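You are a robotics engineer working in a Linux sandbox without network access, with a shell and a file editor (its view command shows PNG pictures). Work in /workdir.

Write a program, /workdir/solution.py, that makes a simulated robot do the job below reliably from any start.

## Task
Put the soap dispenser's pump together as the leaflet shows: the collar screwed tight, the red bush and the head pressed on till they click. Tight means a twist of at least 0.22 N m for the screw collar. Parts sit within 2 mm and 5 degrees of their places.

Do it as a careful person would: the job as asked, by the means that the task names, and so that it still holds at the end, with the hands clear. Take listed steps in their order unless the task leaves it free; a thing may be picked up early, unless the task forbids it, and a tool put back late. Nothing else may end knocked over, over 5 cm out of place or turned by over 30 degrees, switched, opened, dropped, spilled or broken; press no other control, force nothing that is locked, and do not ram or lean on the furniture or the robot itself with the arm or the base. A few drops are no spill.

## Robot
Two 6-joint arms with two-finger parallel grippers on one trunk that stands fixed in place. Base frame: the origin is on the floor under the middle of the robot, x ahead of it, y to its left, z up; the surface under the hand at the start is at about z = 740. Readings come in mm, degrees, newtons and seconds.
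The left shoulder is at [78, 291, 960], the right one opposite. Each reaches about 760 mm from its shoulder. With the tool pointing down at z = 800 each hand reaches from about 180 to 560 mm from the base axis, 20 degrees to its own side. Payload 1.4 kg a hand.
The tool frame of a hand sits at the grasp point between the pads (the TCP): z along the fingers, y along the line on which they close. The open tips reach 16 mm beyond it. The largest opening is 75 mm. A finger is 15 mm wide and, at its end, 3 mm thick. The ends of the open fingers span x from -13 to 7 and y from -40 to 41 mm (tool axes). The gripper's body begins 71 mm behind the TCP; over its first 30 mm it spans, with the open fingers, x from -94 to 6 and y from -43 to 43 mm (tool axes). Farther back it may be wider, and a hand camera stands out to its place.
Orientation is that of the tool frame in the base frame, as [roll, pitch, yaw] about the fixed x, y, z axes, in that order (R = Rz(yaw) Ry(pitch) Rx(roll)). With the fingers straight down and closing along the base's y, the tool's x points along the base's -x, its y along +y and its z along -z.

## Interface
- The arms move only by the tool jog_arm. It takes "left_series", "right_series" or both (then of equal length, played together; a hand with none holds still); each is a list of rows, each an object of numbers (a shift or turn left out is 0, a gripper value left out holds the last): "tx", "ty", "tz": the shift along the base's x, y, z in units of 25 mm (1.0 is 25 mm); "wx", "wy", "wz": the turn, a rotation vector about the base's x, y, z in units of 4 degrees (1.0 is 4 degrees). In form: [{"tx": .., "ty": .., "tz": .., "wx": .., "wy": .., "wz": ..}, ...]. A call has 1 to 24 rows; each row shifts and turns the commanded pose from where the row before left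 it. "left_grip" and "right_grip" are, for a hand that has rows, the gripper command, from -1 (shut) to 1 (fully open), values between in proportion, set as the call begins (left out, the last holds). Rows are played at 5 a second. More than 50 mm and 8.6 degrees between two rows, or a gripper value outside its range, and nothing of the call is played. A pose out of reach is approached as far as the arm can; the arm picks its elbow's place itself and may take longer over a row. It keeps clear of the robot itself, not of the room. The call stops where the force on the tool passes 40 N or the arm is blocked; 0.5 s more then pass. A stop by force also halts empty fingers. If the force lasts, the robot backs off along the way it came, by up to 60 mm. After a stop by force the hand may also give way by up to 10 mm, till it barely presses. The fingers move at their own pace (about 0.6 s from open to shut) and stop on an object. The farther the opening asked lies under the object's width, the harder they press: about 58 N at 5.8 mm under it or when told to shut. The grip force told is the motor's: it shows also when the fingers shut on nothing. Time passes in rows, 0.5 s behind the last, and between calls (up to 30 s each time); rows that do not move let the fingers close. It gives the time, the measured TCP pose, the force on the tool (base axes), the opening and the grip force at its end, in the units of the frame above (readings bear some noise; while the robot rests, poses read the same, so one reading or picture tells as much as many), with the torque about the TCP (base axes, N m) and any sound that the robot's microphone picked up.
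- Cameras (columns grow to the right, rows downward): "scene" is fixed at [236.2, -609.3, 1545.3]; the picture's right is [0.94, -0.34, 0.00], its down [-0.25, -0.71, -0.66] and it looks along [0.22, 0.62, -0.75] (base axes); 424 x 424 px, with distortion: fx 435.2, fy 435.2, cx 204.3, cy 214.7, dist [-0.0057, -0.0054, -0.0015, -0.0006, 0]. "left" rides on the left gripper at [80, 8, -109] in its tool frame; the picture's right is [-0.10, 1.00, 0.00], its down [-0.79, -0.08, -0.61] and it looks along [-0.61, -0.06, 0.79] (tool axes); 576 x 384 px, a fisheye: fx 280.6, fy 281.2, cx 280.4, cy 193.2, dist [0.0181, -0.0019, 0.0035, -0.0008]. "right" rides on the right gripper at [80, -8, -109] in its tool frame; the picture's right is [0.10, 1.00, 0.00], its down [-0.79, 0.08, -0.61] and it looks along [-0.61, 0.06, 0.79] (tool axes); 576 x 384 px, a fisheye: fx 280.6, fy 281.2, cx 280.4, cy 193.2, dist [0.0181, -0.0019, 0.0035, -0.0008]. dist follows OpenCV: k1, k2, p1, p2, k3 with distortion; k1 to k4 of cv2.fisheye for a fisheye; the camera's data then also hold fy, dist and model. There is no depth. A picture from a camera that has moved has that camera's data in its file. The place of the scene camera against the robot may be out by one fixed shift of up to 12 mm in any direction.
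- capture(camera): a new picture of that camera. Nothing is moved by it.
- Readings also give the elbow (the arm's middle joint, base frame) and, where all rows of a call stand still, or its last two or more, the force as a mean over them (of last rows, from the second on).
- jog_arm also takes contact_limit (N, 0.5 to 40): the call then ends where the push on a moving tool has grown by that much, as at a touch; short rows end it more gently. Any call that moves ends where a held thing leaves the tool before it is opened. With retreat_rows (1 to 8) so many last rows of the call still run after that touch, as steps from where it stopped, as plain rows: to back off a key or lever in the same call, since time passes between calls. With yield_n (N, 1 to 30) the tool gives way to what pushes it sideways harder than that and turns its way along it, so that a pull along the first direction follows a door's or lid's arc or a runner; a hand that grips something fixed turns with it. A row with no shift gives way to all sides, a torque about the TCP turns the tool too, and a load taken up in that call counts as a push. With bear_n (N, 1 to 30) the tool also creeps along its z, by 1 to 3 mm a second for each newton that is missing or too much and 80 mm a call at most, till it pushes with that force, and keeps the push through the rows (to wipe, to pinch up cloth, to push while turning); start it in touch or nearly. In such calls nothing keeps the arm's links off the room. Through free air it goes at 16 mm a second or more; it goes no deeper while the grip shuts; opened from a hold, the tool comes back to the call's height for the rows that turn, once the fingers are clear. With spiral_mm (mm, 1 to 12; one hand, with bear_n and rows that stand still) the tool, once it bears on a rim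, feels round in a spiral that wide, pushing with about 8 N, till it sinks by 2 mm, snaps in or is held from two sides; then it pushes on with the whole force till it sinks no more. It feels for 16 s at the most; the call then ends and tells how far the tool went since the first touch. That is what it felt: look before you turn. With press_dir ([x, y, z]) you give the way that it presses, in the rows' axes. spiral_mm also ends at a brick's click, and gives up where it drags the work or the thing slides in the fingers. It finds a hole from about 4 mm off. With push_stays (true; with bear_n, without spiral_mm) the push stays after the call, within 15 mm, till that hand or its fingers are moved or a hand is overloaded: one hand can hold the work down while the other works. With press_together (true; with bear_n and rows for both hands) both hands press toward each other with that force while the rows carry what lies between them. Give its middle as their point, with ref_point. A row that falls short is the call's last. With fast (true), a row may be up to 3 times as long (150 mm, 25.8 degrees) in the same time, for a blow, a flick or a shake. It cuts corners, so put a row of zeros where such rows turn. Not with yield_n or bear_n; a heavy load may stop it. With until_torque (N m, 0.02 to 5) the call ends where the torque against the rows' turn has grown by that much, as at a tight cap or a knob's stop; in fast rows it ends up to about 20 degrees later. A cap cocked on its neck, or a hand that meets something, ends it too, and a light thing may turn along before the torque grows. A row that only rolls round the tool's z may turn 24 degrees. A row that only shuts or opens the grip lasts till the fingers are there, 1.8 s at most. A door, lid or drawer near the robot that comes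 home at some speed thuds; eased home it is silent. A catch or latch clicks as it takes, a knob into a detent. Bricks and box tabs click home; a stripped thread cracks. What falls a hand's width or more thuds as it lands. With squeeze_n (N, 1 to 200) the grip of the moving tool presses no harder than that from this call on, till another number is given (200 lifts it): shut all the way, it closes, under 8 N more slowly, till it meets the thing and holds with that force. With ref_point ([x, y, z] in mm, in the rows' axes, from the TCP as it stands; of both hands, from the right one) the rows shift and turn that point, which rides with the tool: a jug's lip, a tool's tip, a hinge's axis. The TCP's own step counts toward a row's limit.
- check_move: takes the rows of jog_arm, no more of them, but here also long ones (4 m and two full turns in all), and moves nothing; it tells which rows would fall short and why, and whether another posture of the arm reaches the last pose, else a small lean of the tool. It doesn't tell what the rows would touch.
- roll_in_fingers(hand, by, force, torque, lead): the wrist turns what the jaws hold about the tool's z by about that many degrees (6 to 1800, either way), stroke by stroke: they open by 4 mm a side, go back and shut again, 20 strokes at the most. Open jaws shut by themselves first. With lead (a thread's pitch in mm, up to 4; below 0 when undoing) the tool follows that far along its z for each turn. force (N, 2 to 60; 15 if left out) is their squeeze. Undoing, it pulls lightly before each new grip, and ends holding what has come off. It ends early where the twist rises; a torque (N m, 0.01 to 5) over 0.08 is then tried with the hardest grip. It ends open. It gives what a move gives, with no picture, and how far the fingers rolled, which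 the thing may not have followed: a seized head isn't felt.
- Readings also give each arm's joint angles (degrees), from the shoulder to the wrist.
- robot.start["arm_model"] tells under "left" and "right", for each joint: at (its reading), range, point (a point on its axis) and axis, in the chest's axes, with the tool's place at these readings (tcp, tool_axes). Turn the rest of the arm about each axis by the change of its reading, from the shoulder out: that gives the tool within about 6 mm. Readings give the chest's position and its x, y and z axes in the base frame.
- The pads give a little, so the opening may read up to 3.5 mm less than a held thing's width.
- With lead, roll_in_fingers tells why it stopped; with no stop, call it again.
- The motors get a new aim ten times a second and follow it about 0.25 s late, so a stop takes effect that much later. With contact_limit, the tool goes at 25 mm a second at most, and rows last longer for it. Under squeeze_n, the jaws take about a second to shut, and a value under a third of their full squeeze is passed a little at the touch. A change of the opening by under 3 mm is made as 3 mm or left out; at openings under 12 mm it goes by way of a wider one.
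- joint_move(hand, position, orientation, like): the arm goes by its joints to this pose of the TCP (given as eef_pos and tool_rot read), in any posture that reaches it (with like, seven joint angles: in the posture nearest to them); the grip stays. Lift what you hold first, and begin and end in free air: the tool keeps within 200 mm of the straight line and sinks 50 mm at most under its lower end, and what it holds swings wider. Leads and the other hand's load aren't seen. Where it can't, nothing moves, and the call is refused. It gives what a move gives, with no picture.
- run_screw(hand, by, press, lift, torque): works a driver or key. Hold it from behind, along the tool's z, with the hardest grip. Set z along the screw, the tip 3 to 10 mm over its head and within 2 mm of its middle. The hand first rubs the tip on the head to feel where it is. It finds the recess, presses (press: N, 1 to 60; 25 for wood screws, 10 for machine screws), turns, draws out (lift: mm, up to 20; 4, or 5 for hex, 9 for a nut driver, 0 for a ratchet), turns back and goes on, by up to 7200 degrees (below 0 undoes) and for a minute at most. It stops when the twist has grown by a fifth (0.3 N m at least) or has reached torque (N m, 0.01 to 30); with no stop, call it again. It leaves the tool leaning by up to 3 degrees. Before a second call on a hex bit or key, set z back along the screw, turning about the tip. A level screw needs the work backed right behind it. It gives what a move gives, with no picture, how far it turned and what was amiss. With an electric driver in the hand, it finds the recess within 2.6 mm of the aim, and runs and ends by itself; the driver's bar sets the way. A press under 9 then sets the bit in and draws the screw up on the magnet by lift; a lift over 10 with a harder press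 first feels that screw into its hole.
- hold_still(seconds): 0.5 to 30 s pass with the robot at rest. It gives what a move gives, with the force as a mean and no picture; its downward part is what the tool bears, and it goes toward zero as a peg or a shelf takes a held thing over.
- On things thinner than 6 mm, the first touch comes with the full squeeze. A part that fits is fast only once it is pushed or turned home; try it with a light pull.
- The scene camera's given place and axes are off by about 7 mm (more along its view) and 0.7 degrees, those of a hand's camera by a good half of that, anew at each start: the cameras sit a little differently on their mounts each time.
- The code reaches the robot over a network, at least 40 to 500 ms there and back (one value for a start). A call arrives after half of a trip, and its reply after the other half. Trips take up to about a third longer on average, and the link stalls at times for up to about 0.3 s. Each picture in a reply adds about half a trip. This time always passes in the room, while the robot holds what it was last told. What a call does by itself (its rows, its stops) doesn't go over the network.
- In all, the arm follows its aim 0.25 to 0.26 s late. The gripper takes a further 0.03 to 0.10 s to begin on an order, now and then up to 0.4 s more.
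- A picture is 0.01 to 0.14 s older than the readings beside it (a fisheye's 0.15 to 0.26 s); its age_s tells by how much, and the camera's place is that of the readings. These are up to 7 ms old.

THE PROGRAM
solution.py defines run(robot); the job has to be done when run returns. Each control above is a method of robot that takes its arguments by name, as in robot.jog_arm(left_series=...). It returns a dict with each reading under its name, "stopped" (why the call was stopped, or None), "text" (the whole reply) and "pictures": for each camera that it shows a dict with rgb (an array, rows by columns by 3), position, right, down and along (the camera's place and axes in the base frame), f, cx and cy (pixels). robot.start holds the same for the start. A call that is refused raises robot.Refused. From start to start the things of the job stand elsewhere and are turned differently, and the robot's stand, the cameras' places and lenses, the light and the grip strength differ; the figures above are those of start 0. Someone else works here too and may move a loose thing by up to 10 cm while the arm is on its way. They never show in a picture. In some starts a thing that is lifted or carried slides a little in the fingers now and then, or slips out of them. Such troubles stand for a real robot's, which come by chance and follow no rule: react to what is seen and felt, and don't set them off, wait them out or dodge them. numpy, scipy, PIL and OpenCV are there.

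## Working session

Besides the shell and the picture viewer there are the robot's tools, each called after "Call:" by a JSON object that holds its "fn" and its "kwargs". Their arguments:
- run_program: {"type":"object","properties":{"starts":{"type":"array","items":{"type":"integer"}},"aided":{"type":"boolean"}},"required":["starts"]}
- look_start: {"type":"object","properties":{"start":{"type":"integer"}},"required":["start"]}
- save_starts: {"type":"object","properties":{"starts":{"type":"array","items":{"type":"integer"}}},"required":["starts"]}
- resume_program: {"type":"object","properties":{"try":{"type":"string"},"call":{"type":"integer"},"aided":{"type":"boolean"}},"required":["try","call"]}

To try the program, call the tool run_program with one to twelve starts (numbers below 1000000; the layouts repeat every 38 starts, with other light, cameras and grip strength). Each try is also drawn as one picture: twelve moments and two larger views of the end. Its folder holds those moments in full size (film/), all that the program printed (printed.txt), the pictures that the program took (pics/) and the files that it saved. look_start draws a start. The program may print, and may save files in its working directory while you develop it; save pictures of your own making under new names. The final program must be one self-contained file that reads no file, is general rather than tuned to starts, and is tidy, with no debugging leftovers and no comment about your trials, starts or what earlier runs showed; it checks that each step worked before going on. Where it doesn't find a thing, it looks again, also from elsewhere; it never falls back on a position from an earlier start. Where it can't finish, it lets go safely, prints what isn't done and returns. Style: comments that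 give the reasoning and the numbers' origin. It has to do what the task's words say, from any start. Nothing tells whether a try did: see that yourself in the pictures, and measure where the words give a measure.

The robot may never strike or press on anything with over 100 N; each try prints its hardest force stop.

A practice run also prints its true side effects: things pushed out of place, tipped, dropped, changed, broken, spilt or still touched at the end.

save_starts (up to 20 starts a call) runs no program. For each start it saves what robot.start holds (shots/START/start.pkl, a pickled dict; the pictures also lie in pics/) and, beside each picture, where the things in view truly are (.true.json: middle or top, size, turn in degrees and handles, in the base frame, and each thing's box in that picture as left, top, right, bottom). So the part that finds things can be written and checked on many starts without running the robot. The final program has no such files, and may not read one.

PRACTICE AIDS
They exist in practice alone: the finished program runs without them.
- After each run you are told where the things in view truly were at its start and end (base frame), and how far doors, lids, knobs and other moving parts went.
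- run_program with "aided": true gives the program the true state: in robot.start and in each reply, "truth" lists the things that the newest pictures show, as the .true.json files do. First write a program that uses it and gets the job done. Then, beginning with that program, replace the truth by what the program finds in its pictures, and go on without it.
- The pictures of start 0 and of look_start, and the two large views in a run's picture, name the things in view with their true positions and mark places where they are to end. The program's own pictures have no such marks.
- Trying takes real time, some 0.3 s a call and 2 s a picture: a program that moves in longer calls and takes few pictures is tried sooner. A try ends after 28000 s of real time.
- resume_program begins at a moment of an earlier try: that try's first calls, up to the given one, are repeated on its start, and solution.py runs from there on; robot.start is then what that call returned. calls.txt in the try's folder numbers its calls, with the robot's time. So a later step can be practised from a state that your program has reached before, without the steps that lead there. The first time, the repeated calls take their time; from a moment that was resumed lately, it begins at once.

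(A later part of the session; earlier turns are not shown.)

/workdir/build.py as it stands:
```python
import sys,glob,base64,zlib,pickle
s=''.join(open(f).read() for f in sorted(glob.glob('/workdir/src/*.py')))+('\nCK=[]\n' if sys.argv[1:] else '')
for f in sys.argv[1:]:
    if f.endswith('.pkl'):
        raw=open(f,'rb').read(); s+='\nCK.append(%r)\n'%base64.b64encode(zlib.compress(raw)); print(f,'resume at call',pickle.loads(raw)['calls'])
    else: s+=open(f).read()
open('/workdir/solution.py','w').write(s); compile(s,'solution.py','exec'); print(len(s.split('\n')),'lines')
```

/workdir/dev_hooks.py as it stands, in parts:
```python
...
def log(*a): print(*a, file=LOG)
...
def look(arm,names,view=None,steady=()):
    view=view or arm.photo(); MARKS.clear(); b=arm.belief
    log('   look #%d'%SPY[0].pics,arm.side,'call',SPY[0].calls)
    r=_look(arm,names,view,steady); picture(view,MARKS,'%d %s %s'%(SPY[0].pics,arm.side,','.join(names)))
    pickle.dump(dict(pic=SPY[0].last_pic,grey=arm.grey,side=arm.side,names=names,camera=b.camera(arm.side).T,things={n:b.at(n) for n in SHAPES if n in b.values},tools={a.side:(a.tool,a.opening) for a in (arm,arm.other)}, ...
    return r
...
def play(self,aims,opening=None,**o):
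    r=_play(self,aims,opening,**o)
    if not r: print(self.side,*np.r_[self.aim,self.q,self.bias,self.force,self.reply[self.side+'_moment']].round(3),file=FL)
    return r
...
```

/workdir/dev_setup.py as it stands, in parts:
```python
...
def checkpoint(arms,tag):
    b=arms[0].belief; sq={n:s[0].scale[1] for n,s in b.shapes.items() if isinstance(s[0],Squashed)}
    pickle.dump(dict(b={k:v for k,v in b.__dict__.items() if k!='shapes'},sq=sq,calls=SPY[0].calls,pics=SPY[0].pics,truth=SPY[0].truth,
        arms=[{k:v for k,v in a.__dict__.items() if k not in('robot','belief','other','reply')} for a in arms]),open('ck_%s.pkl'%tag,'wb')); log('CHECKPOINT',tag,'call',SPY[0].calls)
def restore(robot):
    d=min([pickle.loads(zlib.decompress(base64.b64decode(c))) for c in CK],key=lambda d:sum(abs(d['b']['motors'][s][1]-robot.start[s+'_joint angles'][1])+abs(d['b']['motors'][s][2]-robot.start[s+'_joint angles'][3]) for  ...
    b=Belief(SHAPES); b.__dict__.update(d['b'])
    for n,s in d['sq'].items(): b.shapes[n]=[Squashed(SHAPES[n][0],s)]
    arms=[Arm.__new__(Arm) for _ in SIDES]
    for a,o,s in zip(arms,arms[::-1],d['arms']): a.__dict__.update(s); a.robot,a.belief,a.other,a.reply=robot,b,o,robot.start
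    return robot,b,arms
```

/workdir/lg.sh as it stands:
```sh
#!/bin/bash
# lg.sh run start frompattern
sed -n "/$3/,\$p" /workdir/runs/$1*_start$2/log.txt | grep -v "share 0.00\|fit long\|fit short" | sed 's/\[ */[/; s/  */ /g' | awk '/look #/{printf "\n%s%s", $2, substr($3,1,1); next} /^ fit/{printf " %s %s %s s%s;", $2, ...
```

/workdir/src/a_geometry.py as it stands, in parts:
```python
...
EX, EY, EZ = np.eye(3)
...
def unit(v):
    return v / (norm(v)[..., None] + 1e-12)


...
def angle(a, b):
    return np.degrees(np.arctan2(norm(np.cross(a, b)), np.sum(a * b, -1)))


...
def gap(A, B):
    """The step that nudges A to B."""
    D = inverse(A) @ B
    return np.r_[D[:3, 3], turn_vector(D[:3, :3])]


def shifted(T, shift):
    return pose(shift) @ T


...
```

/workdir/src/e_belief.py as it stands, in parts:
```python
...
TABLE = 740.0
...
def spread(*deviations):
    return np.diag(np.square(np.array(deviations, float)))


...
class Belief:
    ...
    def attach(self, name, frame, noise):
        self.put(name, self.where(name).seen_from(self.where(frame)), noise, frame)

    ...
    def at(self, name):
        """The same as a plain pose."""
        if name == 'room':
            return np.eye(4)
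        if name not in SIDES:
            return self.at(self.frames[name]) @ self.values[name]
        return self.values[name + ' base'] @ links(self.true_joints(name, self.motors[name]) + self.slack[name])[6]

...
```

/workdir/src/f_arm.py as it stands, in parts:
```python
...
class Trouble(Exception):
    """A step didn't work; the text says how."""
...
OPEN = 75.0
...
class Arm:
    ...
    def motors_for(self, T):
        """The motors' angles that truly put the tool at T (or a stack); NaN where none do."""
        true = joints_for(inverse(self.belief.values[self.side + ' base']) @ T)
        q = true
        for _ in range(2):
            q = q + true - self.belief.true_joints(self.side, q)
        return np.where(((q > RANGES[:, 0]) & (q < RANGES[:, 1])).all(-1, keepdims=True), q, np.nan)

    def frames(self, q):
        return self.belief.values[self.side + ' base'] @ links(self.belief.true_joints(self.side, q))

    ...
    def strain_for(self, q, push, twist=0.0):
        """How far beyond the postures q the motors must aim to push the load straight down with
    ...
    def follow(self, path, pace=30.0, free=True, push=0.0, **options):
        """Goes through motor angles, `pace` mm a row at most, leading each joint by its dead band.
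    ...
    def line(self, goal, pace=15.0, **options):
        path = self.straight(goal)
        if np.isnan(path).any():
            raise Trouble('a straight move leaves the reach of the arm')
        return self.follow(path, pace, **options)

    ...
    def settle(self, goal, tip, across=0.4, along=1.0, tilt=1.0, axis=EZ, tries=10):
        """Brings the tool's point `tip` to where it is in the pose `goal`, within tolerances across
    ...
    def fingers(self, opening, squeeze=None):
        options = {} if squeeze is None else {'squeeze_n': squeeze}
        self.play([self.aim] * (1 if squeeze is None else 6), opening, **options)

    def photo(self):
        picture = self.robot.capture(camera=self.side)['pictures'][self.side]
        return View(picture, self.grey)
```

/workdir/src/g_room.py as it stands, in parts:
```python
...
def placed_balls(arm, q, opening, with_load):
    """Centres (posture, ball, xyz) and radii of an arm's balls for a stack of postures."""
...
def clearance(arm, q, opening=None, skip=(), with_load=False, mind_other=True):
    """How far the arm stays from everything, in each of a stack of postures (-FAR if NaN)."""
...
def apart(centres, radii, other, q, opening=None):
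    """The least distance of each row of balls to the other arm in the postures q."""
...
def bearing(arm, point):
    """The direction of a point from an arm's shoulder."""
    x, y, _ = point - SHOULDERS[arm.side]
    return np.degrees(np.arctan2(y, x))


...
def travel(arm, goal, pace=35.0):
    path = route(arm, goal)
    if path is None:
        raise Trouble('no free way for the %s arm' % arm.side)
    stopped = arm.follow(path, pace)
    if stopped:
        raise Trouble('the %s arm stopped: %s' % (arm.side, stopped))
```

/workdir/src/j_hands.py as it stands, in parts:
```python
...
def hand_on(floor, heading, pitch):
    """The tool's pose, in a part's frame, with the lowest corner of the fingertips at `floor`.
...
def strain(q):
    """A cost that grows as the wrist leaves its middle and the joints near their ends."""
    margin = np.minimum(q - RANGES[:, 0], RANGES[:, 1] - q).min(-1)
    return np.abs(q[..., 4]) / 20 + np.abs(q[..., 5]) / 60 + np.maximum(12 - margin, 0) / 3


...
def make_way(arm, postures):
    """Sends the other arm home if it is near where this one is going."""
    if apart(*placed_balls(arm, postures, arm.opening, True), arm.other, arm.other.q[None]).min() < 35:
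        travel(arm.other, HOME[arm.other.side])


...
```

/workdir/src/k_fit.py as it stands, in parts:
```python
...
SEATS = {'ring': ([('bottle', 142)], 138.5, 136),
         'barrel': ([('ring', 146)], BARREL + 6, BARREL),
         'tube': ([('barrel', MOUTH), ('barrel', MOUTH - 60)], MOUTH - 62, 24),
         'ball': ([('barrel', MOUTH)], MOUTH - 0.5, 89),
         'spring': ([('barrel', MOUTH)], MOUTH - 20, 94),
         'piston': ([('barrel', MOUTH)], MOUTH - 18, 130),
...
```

```bash
cd /workdir && cat > src/l_screw.py <<'E'


# ======================================================================================
# Screwing the collar down.
# ======================================================================================

STACK = ['bottle', *SEATS]
WIDE = 52           # the opening with which the fingers swing back round the collar


def collar_grips(arm, centre, headings, pitches):
    """Postures with the fingers round the collar.  Their tips stay at one height while it sinks."""
    foot = np.r_[centre[:2], TABLE]
    return arm.motors_for(np.array([shifted(hand_on(143, *lean), foot) for lean in np.broadcast(headings, pitches)]))


def longest_run(good):
    edges = np.flatnonzero(np.diff(np.r_[0, good, 0])).reshape(-1, 2)
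    return np.arange(*max(edges, key=np.ptp, default=(0, 0)))


def plan_screwing(arm, foot):
    """For a bottle that stands at `foot`: how the other hand can hold its body, and which way and
    how far this one can then turn the collar.  Returns (cost, the holding hand's pose, its way
    back, the stroke's headings, the turning hand's pitch), or None."""
    holder = arm.other
    holds = np.array([shifted(hand_on(floor, bearing(holder, foot) + h, pitch), foot) for h in range(-180, 180, 15)
                      for pitch, floor in ((74, 80), (78, 86), (82, 92), (67, 70), (-70, 80), (-80, 92))])
    backs = -50 * unit(holds[:, :3, 2] * (1, 1, 0))
    drawn = holds.copy()
    drawn[:, :3, 3] += backs
    q = np.array([holder.motors_for(holds), holder.motors_for(drawn)])
    room = np.min([clearance(holder, stage, OPEN, STACK[:-1], mind_other=False) for stage in q], 0)
    headings, best = bearing(arm, foot) + np.arange(130, -131, -5), (np.inf,)
    for pitch in (15, 25, 35):
        grips = collar_grips(arm, foot, headings, pitch)
        usable = clearance(arm, grips, WIDE, STACK[:-1], mind_other=False) > 10
        balls = placed_balls(arm, np.nan_to_num(grips), WIDE, False)
        for k in np.flatnonzero(room > 4):
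            gaps = apart(*balls, holder, q[0, k][None], 62)
            for margin in (8, 14):
                run = longest_run(usable & (gaps > margin))
                cost = 60 / (len(run) + 0.01) + strain(q[:, k]).max() / 4 + max(12 - room[k], 0) / 3 + (margin < 10)
                if len(run) > 7 and cost < best[0]:
                    best = cost, holds[k], backs[k], headings[run], pitch
    return best if len(best) > 1 else None


def hold_bottle(holder, hold, back):
    belief = holder.belief
    planned = belief.at('bottle')[:3, 3]
    holder.fingers(OPEN)
    travel(holder, holder.motors_for(shifted(hold, back)))
    for away in (back / 2, 0):
        look(holder, ['bottle'])
        goal = shifted(hold, belief.at('bottle')[:3, 3] - planned + away)
        st = holder.line(goal)
        log('   approach', st, gap(holder.tool, goal))
    holder.settle(goal, 10 * EZ, across=1.0, along=2, tilt=1.5)
    holder.fingers(0, 40)
    log('   holding', holder.opening)
    if abs(holder.opening - 59) > 4:
        raise Trouble('the fingers did not close on the bottle')


def twist(arm):
    return arm.reply[arm.side + '_moment'][2]
E
cat > exp6.py <<'E'
def show(arm,tag):
    m=arm.reply[arm.side+'_moment']; m2=arm.reply[arm.other.side+'_moment']; f=arm.force; arm.photo(); t=SPY[0].truth
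    log('  ',tag,'F',f,'M',m[2],m2[2],'lag %.2f'%(arm.aim-arm.q-arm.bias)[5],'| collar',t['collar']['centre'],t['collar']['yaw'],'bottle',t['bottle']['centre'],t['bottle']['yaw'],t['bottle']['tilt'],'rel',(t['collar']['yaw']-t['bottle']['yaw'])%360)
def strokes(arm):
    b=arm.belief; PUSH=5; holder=arm.other
    b.attach('collar','bottle',spread(1,1,2,1,1,1)); arm.load=None; arm.fingers(WIDE)
    foot=b.at('bottle')[:3,3]; cost,hold,back,headings,pitch=plan_screwing(arm,foot); log('plan',cost,holder.motors_for(hold),headings[[0,-1]],pitch)
    make_way(arm,collar_grips(arm,foot,headings,pitch))
    T=arm.tool; now=np.degrees(np.arctan2(T[0,1],-T[1,1]))+180,angle(-T[:3,2],EZ); now=(now[0]+180)%360-180,now[1]; log(now)
    arm.follow(collar_grips(arm,foot,*np.linspace(now,(headings[0],pitch),12).T))
    hold_bottle(holder,hold,back); checkpoint([arm,arm.other][::1 if arm.side=='left' else -1],'held')
    for stroke in range(14):
        if stroke<2: look(arm,['collar'])
        path=collar_grips(arm,b.at('collar')[:3,3],headings,pitch)
        arm.settle(arm.frames(path[0])[6],13*EZ,across=1.2,along=2,tilt=2)
        arm.fingers(0,20); w=arm.opening
        st=arm.follow(path[1:],free=False,push=PUSH,until_torque=0.15); show(arm,'turned %.1f'%w)
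        if st or twist(arm)>.2:
            checkpoint([arm,arm.other][::1 if arm.side=='left' else -1],'snug'); arm.fingers(0,55)
            for want in [.3]*3+[.45]*5+[.6]*4+[.8]*4+[1.0]*4+[1.3]*4+[1.6]*4:
                q=arm.q; arm.play([q+arm.bias+arm.strain_for(q,PUSH,want)]*3); show(arm,'want %.2f moved %.2f'%(want,(arm.q-q)[5]))
            return
        arm.play([arm.q+arm.bias],WIDE)
        arm.follow(path[::-1])
@guarded
def run(robot):
    robot,b,arms=restore(robot)
    arm=[a for a in arms if a.load][0]
    strokes(arm)
E
python3 build.py dev_hooks.py dev_setup.py runs/030_start16/ck_collar_in.pkl exp6.py
```

```text
runs/030_start16/ck_collar_in.pkl resume at call 310
1731 lines
```

Call:
{"fn": "resume_program", "kwargs": {"try": "030_start16", "call": 310, "aided": true}}

```text
start 16: the program ran to its end; ended at 609 s after 98 calls; force stops 0; side effects: pump bottle is still touched; pump collar is still touched; picture: runs/036_start16/film.png
truly, at the start (base frame, mm): soap dispenser middle [532.0, 15.0, 811.0], turned -86.0 degrees; seal ring middle [415.0, -35.0, 745.0], turned -110.0 degrees; pump barrel middle [460.0, 367.0, 780.0], turned 98.0 degrees; dip tube middle [460.0, -398.0, 789.0], turned -90.0 degrees; valve ball middle [367.0, 272.0, 746.0], turned 18.0 degrees; pump spring middle [534.0, -378.0, 758.0], turned -132.0 degrees; pump piston middle [461.0, -334.0, 785.0], turned -90.0 degrees; guide bush middle [366.0, -207.0, 747.0], turned -112.0 degrees; screw collar middle [498.0, -209.0, 763.0], turned 11.0 degrees; pump head middle [378.0, 24.0, 753.0], turned -91.0 degrees; drying board middle [455.0, 200.0, 771.0], turned -90.0 degrees; drying board middle [461.0, -270.0, 777.0], turned -90.0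 degrees
truly, at the end (base frame, mm): soap dispenser middle [307.0, -10.0, 811.0], turned -82.0 degrees; pump barrel middle [307.0, -10.0, 858.0], turned 2.0 degrees; pump piston middle [307.0, -10.0, 903.0], turned -59.0 degrees; guide bush middle [307.0, -10.0, 900.0], turned -97.0 degrees; screw collar middle [307.0, -10.0, 880.0], turned 19.0 degrees; pump head middle [378.0, 24.0, 753.0], turned -91.0 degrees; drying board middle [455.0, 200.0, 771.0], turned -90.0 degrees; drying board middle [461.0, -270.0, 777.0], turned -90.0 degrees; leaflet middle [759.0, -40.0, 873.0], turned -97.0 degrees
```

```bash
cd /workdir && ./lg.sh 036 16 "." 300 | sed 's/\.0\([], ]\)/\1/g'
```

```text
plan 3.749653076208964 [-29.41 30.78 144.44 -58.67 65.34 28.59] [159.32 -60.68] 15
(np.float64(50.73290841844366), np.float64(9.087183602222826))
#111l bottle 465 0.89 s1.6;
 approach None [0.3 0.79 0.96 -0.14 0.02 0.04]
#112l bottle 378 0.88 s1.5;
 approach None [0.85 -0.09 -0.95 -0.09 -0.06 -0.03]
 holding 59.3
CHECKPOINT held call 322
#113r collar 226 0.84 s2.5;
 turned 40.3 F [-0.7 -0.3 2.6] M 0.08 -0.06 lag 0.43 | collar [309, -13, 885] -171 bottle [309, -13, 811] -74 0 rel 263.0
#115r collar 223 0.78 s3.3;
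 turned 40.7 F [-1.7 -2.3 2.5] M 0.05 -0.02 lag 0.07 | collar [309, -13, 883] -30 bottle [309, -13, 811] -74 0 rel 44.0
 turned 39.9 F [-2.2 -2. 2.2] M 0.03 0 lag 0.60 | collar [309, -13, 881] 106 bottle [309, -13, 811] -74 0 rel 180.0
 ! 350 jog_arm stopped in row 16 (right hand): the torque grew by the amount asked; the commanded pose is now the measured one | stopped in row 16 (right hand): the torque grew by the amount asked; the commanded pose is now the measured one
 turned 40.3 F [-0.3 -1.1 -0.1] M -0.05 0.14 lag 0.00 | collar [309, -13, 880] 44 bottle [309, -13, 811] -74 0 rel 118.0
CHECKPOINT snug call 351
 want 0.30 moved 0.18 F [-0.01 0.05 4.31] M 0.11 -0.07 lag 1.48 | collar [309, -13, 880] 44 bottle [309, -13, 811] -74 0 rel 118.0
 want 0.30 moved 0.02 F [-2.42 -2.77 2.79] M 0.11 -0.1 lag 1.64 | collar [309, -13, 880] 44 bottle [309, -13, 811] -74 0 rel 118.0
 want 0.30 moved 0.01 F [-1.5 -2.02 4.1 ] M 0.11 -0.08 lag 1.64 | collar [309, -13, 880] 44 bottle [309, -13, 811] -74 0 rel 118.0
 want 0.45 moved 0.40 F [-1.32 -1.03 3.97] M 0.19 -0.11 lag 2.08 | collar [309, -13, 880] 43 bottle [309, -13, 811] -74 0 rel 117.0
 want 0.45 moved 0.23 F [-1.05 -0.24 3.95] M 0.19 -0.08 lag 2.25 | collar [309, -13, 880] 43 bottle [309, -13, 811] -74 0 rel 117.0
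 want 0.45 moved 0.26 F [-1.62 -1.8 3.09] M 0.17 -0.11 lag 2.23 | collar [309, -13, 880] 43 bottle [309, -13, 811] -74 0 rel 117.0
 want 0.45 moved 0.20 F [-0.94 -1.04 3.72] M 0.17 -0.1 lag 2.29 | collar [309, -13, 880] 43 bottle [309, -13, 811] -74 0 rel 117.0
 want 0.45 moved 0.19 F [-1.5 -0.85 4.04] M 0.2 -0.09 lag 2.30 | collar [309, -13, 880] 43 bottle [309, -13, 811] -74 0 rel 117.0
 want 0.60 moved 0.85 F [-0.85 -0.58 4.21] M 0.25 -0.19 lag 2.47 | collar [309, -13, 880] 42 bottle [309, -13, 811] -74 0 rel 116.0
 want 0.60 moved 0.69 F [-1.01 -0.43 4.06] M 0.28 -0.18 lag 2.62 | collar [309, -13, 880] 41 bottle [309, -13, 811] -74 0 rel 115.0
 want 0.60 moved 0.58 F [-0.79 -0.39 4.02] M 0.28 -0.18 lag 2.74 | collar [309, -13, 880] 40 bottle [309, -13, 811] -74 0 rel 114.0
 want 0.60 moved 0.60 F [-1.18 -1.12 4.04] M 0.26 -0.2 lag 2.72 | collar [309, -13, 880] 40 bottle [309, -13, 811] -74 0 rel 114.0
 want 0.80 moved 1.22 F [-1.71 -0.97 3.21] M 0.38 -0.33 lag 3.20 | collar [309, -13, 880] 39 bottle [309, -13, 811] -74 0 rel 113.0
 want 0.80 moved 0.94 F [-1.98 -1.3 4.18] M 0.4 -0.32 lag 3.48 | collar [309, -13, 880] 38 bottle [309, -13, 811] -74 0 rel 112.0
 want 0.80 moved 0.83 F [-2.09 -0.35 3.83] M 0.43 -0.34 lag 3.60 | collar [309, -12, 880] 37 bottle [309, -13, 811] -75 0 rel 112.0
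 want 0.80 moved 0.79 F [-1.59 -0.81 3.43] M 0.43 -0.36 lag 3.64 | collar [309, -12, 881] 36 bottle [309, -12, 811] -75 0 rel 111.0
 want 1.00 moved 2.58 F [-2.62 -0.44 3.03] M 0.31 -0.24 lag 2.96 | collar [309, -11, 881] 34 bottle [309, -11, 811] -77 0 rel 111.0
 want 1.00 moved 2.88 F [-1.61 0.33 3.87] M 0.28 -0.24 lag 2.65 | collar [310, -11, 881] 31 bottle [309, -10, 811] -80 0 rel 111.0
 want 1.00 moved 1.54 F [-1.7 -0.65 3.35] M 0.48 -0.38 lag 3.98 | collar [309, -10, 881] 29 bottle [309, -10, 811] -81 0 rel 110.0
 want 1.00 moved 1.04 F [-1.87 -0.88 3.19] M 0.59 -0.4 lag 4.49 | collar [309, -10, 881] 28 bottle [309, -10, 811] -81 0 rel 109.0
 want 1.30 moved 1.92 F [-2.88 -0.8 3.52] M 0.73 -0.54 lag 5.27 | collar [309, -10, 881] 27 bottle [309, -10, 811] -81 0 rel 108.0
 want 1.30 moved 1.47 F [-0.69 1.05 3.63] M 0.86 -0.65 lag 5.72 | collar [309, -10, 881] 26 bottle [309, -10, 811] -81 0 rel 107.0
 want 1.30 moved 1.33 F [-1.76 0.06 3.47] M 0.85 -0.66 lag 5.87 | collar [309, -10, 880] 25 bottle [308, -10, 811] -81 0 rel 106.0
 want 1.30 moved 1.02 F [-1.6 0.17 3.66] M 0.93 -0.7 lag 6.18 | collar [309, -10, 880] 24 bottle [308, -10, 811] -81 0 rel 105.0
 want 1.60 moved 1.86 F [-0.92 0.98 4.29] M 1.01 -0.84 lag 6.99 | collar [308, -10, 880] 23 bottle [308, -10, 811] -82 0 rel 105.0
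 want 1.60 moved 1.47 F [-2.54 -1.03 3.71] M 1.1 -0.84 lag 7.39 | collar [308, -10, 880] 22 bottle [307, -10, 811] -82 0 rel 104.0
 want 1.60 moved 1.33 F [-2.09 -0.13 4.13] M 1.13 -0.86 lag 7.53 | collar [307, -10, 880] 21 bottle [307, -10, 811] -82 0 rel 103.0
 want 1.60 moved 1.34 F [-3.53 -1.27 3.18] M 1.15 -0.87 lag 7.52 | collar [307, -10, 880] 19 bottle [307, -10, 811] -82 0 rel 101.0
time 353.172753572464 calls 408 cpu 4.377874461
```

```bash
cd /workdir && ls && wc -l src/*.py
```

```text
build.py
dev_hooks.py
dev_setup.py
exp1.py
exp2.py
exp3.py
exp4.py
exp5.py
exp6.py
exp7.py
exp8.py
lg.sh
ovm.py
pics
rep.py
runs
shots
solution.py
src
start0
tmp
tools_dev.py
tools_fake.py
tools_mont.py
tools_plot.py
tools_shape.py
tools_truth.py
v0.py
x0.py
zoom.py
   82 src/a_geometry.py
  167 src/b_solids.py
   64 src/c_parts.py
  239 src/d_view.py
  198 src/e_belief.py
  178 src/f_arm.py
  164 src/g_room.py
  103 src/h_eyes.py
  165 src/j_hands.py
  151 src/k_fit.py
   67 src/l_screw.py
 1578 total
```

```bash
cd /workdir && cat src/a_geometry.py src/b_solids.py src/c_parts.py
```

```text
import copy

import cv2
import numpy as np
from scipy.sparse.csgraph import dijkstra
from scipy.spatial import ConvexHull
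from scipy.spatial.distance import cdist

# ======================================================================================
# Geometry.  Millimetres and degrees throughout; a pose is a 4 x 4 matrix.
# ======================================================================================

EX, EY, EZ = np.eye(3)


def norm(v):
    return np.linalg.norm(v, axis=-1)


def unit(v):
    return v / (norm(v)[..., None] + 1e-12)


def turn(vector):
    """Rotation matrix of a rotation vector."""
    return cv2.Rodrigues(np.radians(np.asarray(vector, float)))[0]


def turn_vector(R):
    """Rotation vector of a rotation matrix (OpenCV's own rounds small turns to zero)."""
    sine = np.array([R[2, 1] - R[1, 2], R[0, 2] - R[2, 0], R[1, 0] - R[0, 1]]) / 2
    cosine = (np.trace(R) - 1) / 2
    if cosine < -0.9:
        return np.degrees(cv2.Rodrigues(np.ascontiguousarray(R))[0].ravel())
    return unit(sine) * np.degrees(np.arctan2(norm(sine), cosine))


def angle(a, b):
    return np.degrees(np.arctan2(norm(np.cross(a, b)), np.sum(a * b, -1)))


def swing(a, b):
    """The least rotation that takes direction a to direction b."""
    axis = np.cross(a, b)
    if norm(axis) < 1e-9:
        axis = np.cross(a, EX if abs(a[0]) < 0.9 else EY)
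    return turn(unit(axis) * angle(a, b))


def pose(place=(0, 0, 0), R=np.eye(3)):
    T = np.eye(4)
    T[:3, :3], T[:3, 3] = R, place
    return T


def inverse(T):
    return pose(-T[:3, :3].T @ T[:3, 3], T[:3, :3].T)


def carry(T, points):
    return np.asarray(points, float) @ T[:3, :3].T + T[:3, 3]


def nudge(T, step):
    """T after a small step (shift, rotation vector) in its own axes."""
    return T @ pose(step[:3], turn(step[3:]))


def gap(A, B):
    """The step that nudges A to B."""
    D = inverse(A) @ B
    return np.r_[D[:3, 3], turn_vector(D[:3, :3])]


def shifted(T, shift):
    return pose(shift) @ T


def slopes(function, size, h=1e-3):
    """Jacobian at zero of a function of `size` numbers."""
    at_zero = function(np.zeros(size))
    return np.array([function(h * e) - at_zero for e in np.eye(size)]).T / h


# ======================================================================================
# Solids: what a body of known shape looks like from a given eye, and what it hides.
# ======================================================================================

# An outline is a table with one row per point: its place, the edge's direction, the way
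# out of the body (zero on a crease, which has the body on both sides), and the length of
# edge that the point stands for.
PLACE, ALONG, OUTWARD, LENGTH = slice(0, 3), slice(3, 6), slice(6, 9), 9
SKIN = 0.3          # a sight line has to go this deep into a body to count as blocked


class Solid:
    """Subclasses give `edges` (place, direction, the two face normals, length, convexity), and
    a ball that holds the body (`middle`, `extent`)."""

    def sharp_outline(self, eye):
        place, along, first, second, length, convex = self.edges
        sight = eye - place
        faces = np.sum(first * sight, 1) > 0, np.sum(second * sight, 1) > 0
        rim = (faces[0] ^ faces[1]) & convex
        crease = faces[0] & faces[1] & (np.sum(first * second, 1) < 0.8)
        return np.c_[place, along, (first + second) * rim[:, None], length][rim | crease]

    def outline(self, eye):
        return self.sharp_outline(eye)


class Round(Solid):
    """A body turned about z.  The profile (radius, height) runs counter-clockwise."""

    CELLS = 8       # cells per mm of the table that says what lies inside

    def __init__(self, colour, profile, at=(0, 0, 0)):
        self.colour, self.at = colour, np.array(at, float)
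        self.profile = V = np.array(profile, float)
        self.sides = np.roll(V, -1, 0) - V
        self.normals = unit(self.sides[:, ::-1] * [1, -1])
        self.low, self.high, self.radius = V[:, 1].min(), V[:, 1].max(), V[:, 0].max()
        rows = []
        for i, (r, z) in enumerate(V):
            count = int(2 * np.pi * r / 0.6)
            a = (np.arange(count) + 0.5) * 2 * np.pi / max(count, 1)
            out, one = np.c_[np.cos(a), np.sin(a), 0 * a], np.ones(count)
            m, n = self.normals[i - 1], self.normals[i]
            rows.append((self.at + r * out + z * EZ, np.cross(EZ, out), m[0] * out + m[1] * EZ,
                         n[0] * out + n[1] * EZ, 0.6 * one, (m[0] * n[1] > m[1] * n[0]) & (one > 0)))
        self.edges = [np.concatenate(column) for column in zip(*rows)]
        self.middle = self.at + (self.low + self.high) / 2 * EZ
        self.extent = np.hypot(self.radius, (self.high - self.low) / 2)
        cells = np.zeros((int((self.high - self.low + 2) * self.CELLS),
                          int((self.radius + 1) * self.CELLS)), np.uint8)
        corners = (V - [0, self.low - 1]) * self.CELLS * 16
        cv2.fillPoly(cells, [corners.round().astype(np.int32)], 1, shift=4)
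        self.cells = cv2.erode(cells, np.ones((2 * round(SKIN * self.CELLS) + 1,) * 2, np.uint8)) > 0

    def outline(self, eye):
        """The sharp edges, and the two lines where the sight grazes each outer wall."""
        rows = [self.sharp_outline(eye)]
        e = eye - self.at
        for (r, z), side, n in zip(self.profile, self.sides, self.normals):
            cosine = (r - n[1] * (e[2] - z) / n[0]) / (norm(e[:2]) + 1e-9) if n[0] > 1e-3 else 2
            if abs(cosine) >= 1:
                continue
            count = max(1, int(norm(side) / 0.6))
            share = (np.arange(count)[:, None] + 0.5) / count
            for a in np.arctan2(e[1], e[0]) + np.arccos(cosine) * np.array([1, -1]):
                out = np.array([np.cos(a), np.sin(a), 0])
                along = side[0] * out + side[1] * EZ
                rest = np.r_[unit(along), n[0] * out + n[1] * EZ, norm(side) / count]
                rows.append(np.c_[self.at + r * out + z * EZ + share * along, np.tile(rest, (count, 1))])
        return np.vstack(rows)

    def blocks(self, points, eye):
        """Which of the points this body hides: the sight lines are walked through its hull."""
        P, D = points - self.at, unit(eye - points)
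        a, b = np.sum(D[:, :2] ** 2, 1) + 1e-9, np.sum(P[:, :2] * D[:, :2], 1)
        root = np.sqrt(np.maximum(b * b - a * (np.sum(P[:, :2] ** 2, 1) - self.radius ** 2), 0))
        ends = np.sort((np.array([[self.low], [self.high]]) - P[:, 2]) / (D[:, 2] + 1e-9), 0)
        near = np.maximum(np.maximum((-b - root) / a, ends[0]), 0)
        far = np.minimum(np.minimum((root - b) / a, ends[1]), norm(eye - points))
        hit = far > near
        if hit.any():
            span = (far - near)[hit]
            steps = near[hit, None] + span[:, None] * np.linspace(0, 1, int(span.max() / 0.8) + 3)
            Q = P[hit, None] + D[hit, None] * steps[..., None]
            i = ((Q[..., 2] - self.low + 1) * self.CELLS + 0.5).astype(int)
            j = (np.hypot(Q[..., 0], Q[..., 1]) * self.CELLS + 0.5).astype(int)
            hit[hit] = self.cells[i, j].any(1)
        return hit

    def distance(self, points):
        P = points - self.at
        d = np.c_[norm(P[:, :2]), P[:, 2]][:, None] - self.profile
        share = np.clip(np.sum(d * self.sides, 2) / np.sum(self.sides ** 2, 1), 0, 1)
        return norm(d - share[..., None] * self.sides).min(1)


class Block(Solid):
    """The convex hull of some corners."""

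    def __init__(self, colour, corners, spacing=1.0):
        self.colour, self.corners = colour, np.array(corners, float)
        self.middle = self.corners.mean(0)
        self.extent = norm(self.corners - self.middle).max()
        hull = ConvexHull(self.corners)
        self.planes = np.unique(hull.equations.round(6), axis=0)
        rows = []
        for i, (triangle, neighbours) in enumerate(zip(hull.simplices, hull.neighbors)):
            for k, j in enumerate(neighbours):
                first, second = hull.equations[[i, j], :3]
                if i < j and first @ second < 0.9999:
                    a, b = self.corners[np.delete(triangle, k)]
                    count = max(1, int(norm(b - a) / spacing))
                    share = (np.arange(count)[:, None] + 0.5) / count
                    rest = unit(b - a), first, second, norm(b - a) / count, True
                    rows.append([a + share * (b - a)] + [np.repeat([v], count, 0) for v in rest])
        self.edges = [np.concatenate(column) for column in zip(*rows)]

    def blocks(self, points, eye):
        start = points @ self.planes[:, :3].T + self.planes[:, 3] + SKIN
        end = self.planes[:, :3] @ eye + self.planes[:, 3] + SKIN
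        crossing = start / (start - end + 1e-12)
        enters = np.where(start > 0, np.where(end > 0, 2, crossing), 0).max(1)
        leaves = np.where((start <= 0) & (end > 0), crossing, 1).min(1)
        return enters < leaves

    def distance(self, points):
        return (points @ self.planes[:, :3].T + self.planes[:, 3]).max(-1)


class Squashed(Solid):
    """A soft solid, flattened along its y to a share of its width."""

    def __init__(self, solid, share):
        self.solid, self.scale = solid, np.array([1, share, 1])
        self.colour, self.middle, self.extent = solid.colour, solid.middle, solid.extent

    def outline(self, eye):
        rows = self.solid.outline(eye / self.scale)
        return rows * np.r_[self.scale, self.scale, 1 / self.scale, 1]

    def blocks(self, points, eye):
        return self.solid.blocks(points / self.scale, eye / self.scale)


def box(colour, xs, ys, zs, spacing=1.0):
    return Block(colour, [(x, y, z) for x in xs for y in ys for z in zs], spacing)


def cup(colour, outer, inner, low, high, at=(0, 0, 0)):
    return Round(colour, [(inner, low), (outer, low), (outer, high), (inner, high)], at)


def hidden(points, eye, bodies):
    """Which points the bodies [(solids, pose)] hide from the eye."""
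    out = np.zeros(len(points), bool)
    for solids, T in bodies:
        back = inverse(T)
        P, e = carry(back, points), carry(back, eye)
        sight = unit(P - e)
        for solid in solids:
            near = ~out & (norm(np.cross(sight, solid.middle - e)) < solid.extent)
            if near.any():
                out[near] = solid.blocks(P[near], e)
    return out


# ======================================================================================
# The things of the job.
# ======================================================================================
DIM = dict(
    ring=dict(R=16.4, H=9.9, zf=5.9, rs=12.9, c=0.8, zc=2., ri=11.3),
    barrel=dict(R=16, H=80.2, r=10.8, ri=8.75, z1=68.7, z2=71.8, c=2.1, zc=4.),
    tube=dict(R=8.1, H=70, z=60, r=3, ri=6.5),
    ball=dict(R=6),
    spring=dict(R=8.0, H=36),
    piston=dict(R=8.25, H=66.8, z=12.1, r=4.7, c=.3, ct=1.0),
    bush=dict(R=10.6, H=15, z=5.8, rs=8.2, ri=5.2, c=.6),
    collar=dict(R=20.6, H=22.5, ri=11.7, t=2.1),
    head=dict(R=15.9, H=24.5, z=15.3, zc=11.7, r=8, L=41.2, w0=6.6, w1=3.55, a0=17.8, a1=17.4, b0=22.8, b1=22.6),
    bottle=dict(R=30, H=142, z1=105.7, z2=124.2, r=16.5, ri=13.25, l1=34.2, l2=89.2, c=2.),
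    long=dict(L=160, W=44.2, rs=7, rp=11.8, hp=20, rr=16.3, hr=19.6, rg=5.3, hg=25.6),
    short=dict(L=128, W=44.2, rb=13.7, ra=5, ha=18, rg=4.4, hg=31.4, rh=11.3, hh=20),
)
def make(name, **over):
    p = type('P', (), {**DIM[name], **over})
    if name == 'ring':
        return [Round('orange', [(p.ri, 0), (p.rs - p.c, 0), (p.rs, p.zc), (p.rs, p.zf), (p.R, p.zf), (p.R, p.H), (p.ri, p.H)])]
    if name == 'barrel':
        return [Round('white', [(4, 0), (p.r - p.c, 0), (p.r, p.zc), (p.r, p.z1), (p.R, p.z1), (p.R, p.z2), (p.r, p.z2), (p.r, p.H), (p.ri, p.H), (p.ri, 6), (4, 2)])]
    if name == 'tube':
        return [Round('yellow', [(0, 0), (p.r, 0), (p.r, p.z), (p.R, p.z), (p.R, p.H), (p.ri, p.H), (2, p.H - 6), (0, p.H - 6)])]
    if name == 'ball':
        return [Round('blue', [(p.R * np.sin(a), p.R * (1 - np.cos(a))) for a in np.linspace(0, np.pi, 19)])]
    if name == 'spring':
        return [Round('steel', [(0, 0), (p.R, 0), (p.R, p.H), (0, p.H)])]
    if name == 'piston':
        return [Round('grey', [(0, 0), (p.R - p.c, 0), (p.R, p.c), (p.R, p.z - p.c), (p.R - p.c, p.z), (p.r, p.z), (p.r, p.H - p.ct), (p.r - p.ct, p.H), (0, p.H)])]
    if name == 'bush':
        return [Round('crimson', [(p.ri + 1, 0), (p.rs - p.c, 0), (p.rs, p.c), (p.rs, p.z), (p.R, p.z), (p.R, p.H), (p.ri, p.H), (p.ri, 1)])]
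    if name == 'collar':
        return [Round('teal', [(17.5, 0), (p.R, 0), (p.R, p.H), (p.ri, p.H), (p.ri, p.H - p.t), (17.5, p.H - p.t)])]
    if name == 'head':
        return [Round('teal', [(5, 0), (p.r, 0), (p.r, p.zc), (p.R, p.z), (p.R, p.H), (0, p.H), (0, 12), (5, 12)]),
                Block('teal', [(y, s * w, z) for s in (1, -1) for w, y, z in ((p.w0, 13, p.a0), (p.w0, 13, p.b0), (p.w1, p.L, p.a1), (p.w1, p.L, p.b1))])]
    if name == 'bottle':
        return [Round('green', [(0, 0), (p.R - p.c, 0), (p.R, p.c), (p.R, p.l1), (0, p.l1)]),
                Round('teal', [(0, p.l1), (p.R + .1, p.l1), (p.R + .1, p.l2), (0, p.l2)]),
                Round('green', [(0, p.l2), (p.R, p.l2), (p.R, p.z1), (p.r, p.z2), (p.r, p.H), (p.ri, p.H), (p.ri, 100), (0, 100)])]
    if name == 'long':
        return [box('wood', (-p.L, p.L), (-p.W, p.W), (0, 12), 2), cup('wood', p.rs, 4, 12, 74, (128, 0, 0)), cup('wood', p.rp, p.rp - 2.5, 12, p.hp, (64, 0, 0)),
                cup('wood', p.rr, p.rr - 2.5, 12, p.hr), cup('wood', p.rg, 0, 12, p.hg, (-64, 0, 0))]
    if name == 'short':
        return [box('wood', (-p.L, p.L), (-p.W, p.W), (0, 12), 2), cup('wood', p.rb, p.rb - 2.5, 12, 62, (-96, 0, 0)), cup('wood', p.ra, p.ra - 2, 12, p.ha, (-32, 0, 0)),
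                cup('wood', p.rg, 0, 12, p.hg, (32, 0, 0)), cup('wood', p.rh, p.rh - 2.5, 12, p.hh, (96, 0, 0))]
SHAPES = {name: make(name) for name in DIM}
SHAPES['leaflet'] = [Block('white', [(x, y, z) for y in (-210, 210) for x, z in ((0, 0), (193, 0), (133, 265))], 4)]


def gripper(opening):
    """The fingers (a tip and a root each) and, last, the body behind them, in the tool's frame.
    A section gives z, the edge towards the camera and the far edge (x), inner and outer face (y)."""
    sections = [(15.1, 6.9, -5.9, -0.1, 2.6), (-12.9, 7.9, -29.6, 0.7, 6.8), (-58, 9.5, -67.8, 2.1, 23.7)]
    rings = [[(near, inner, z), (near, outer, z), (far, inner, z), (far, inner + 2, z)]
             for z, near, far, inner, outer in sections]
    fingers = [Block('black', (np.array(a + b) + [0, opening / 2, 0]) * [1, side, 1])
               for a, b in zip(rings, rings[1:]) for side in (1, -1)]
    reach = max(45, opening / 2 + 26)
    return fingers + [box('black', (-94, 11), (-reach, reach), (-130, -53), 20)]
```

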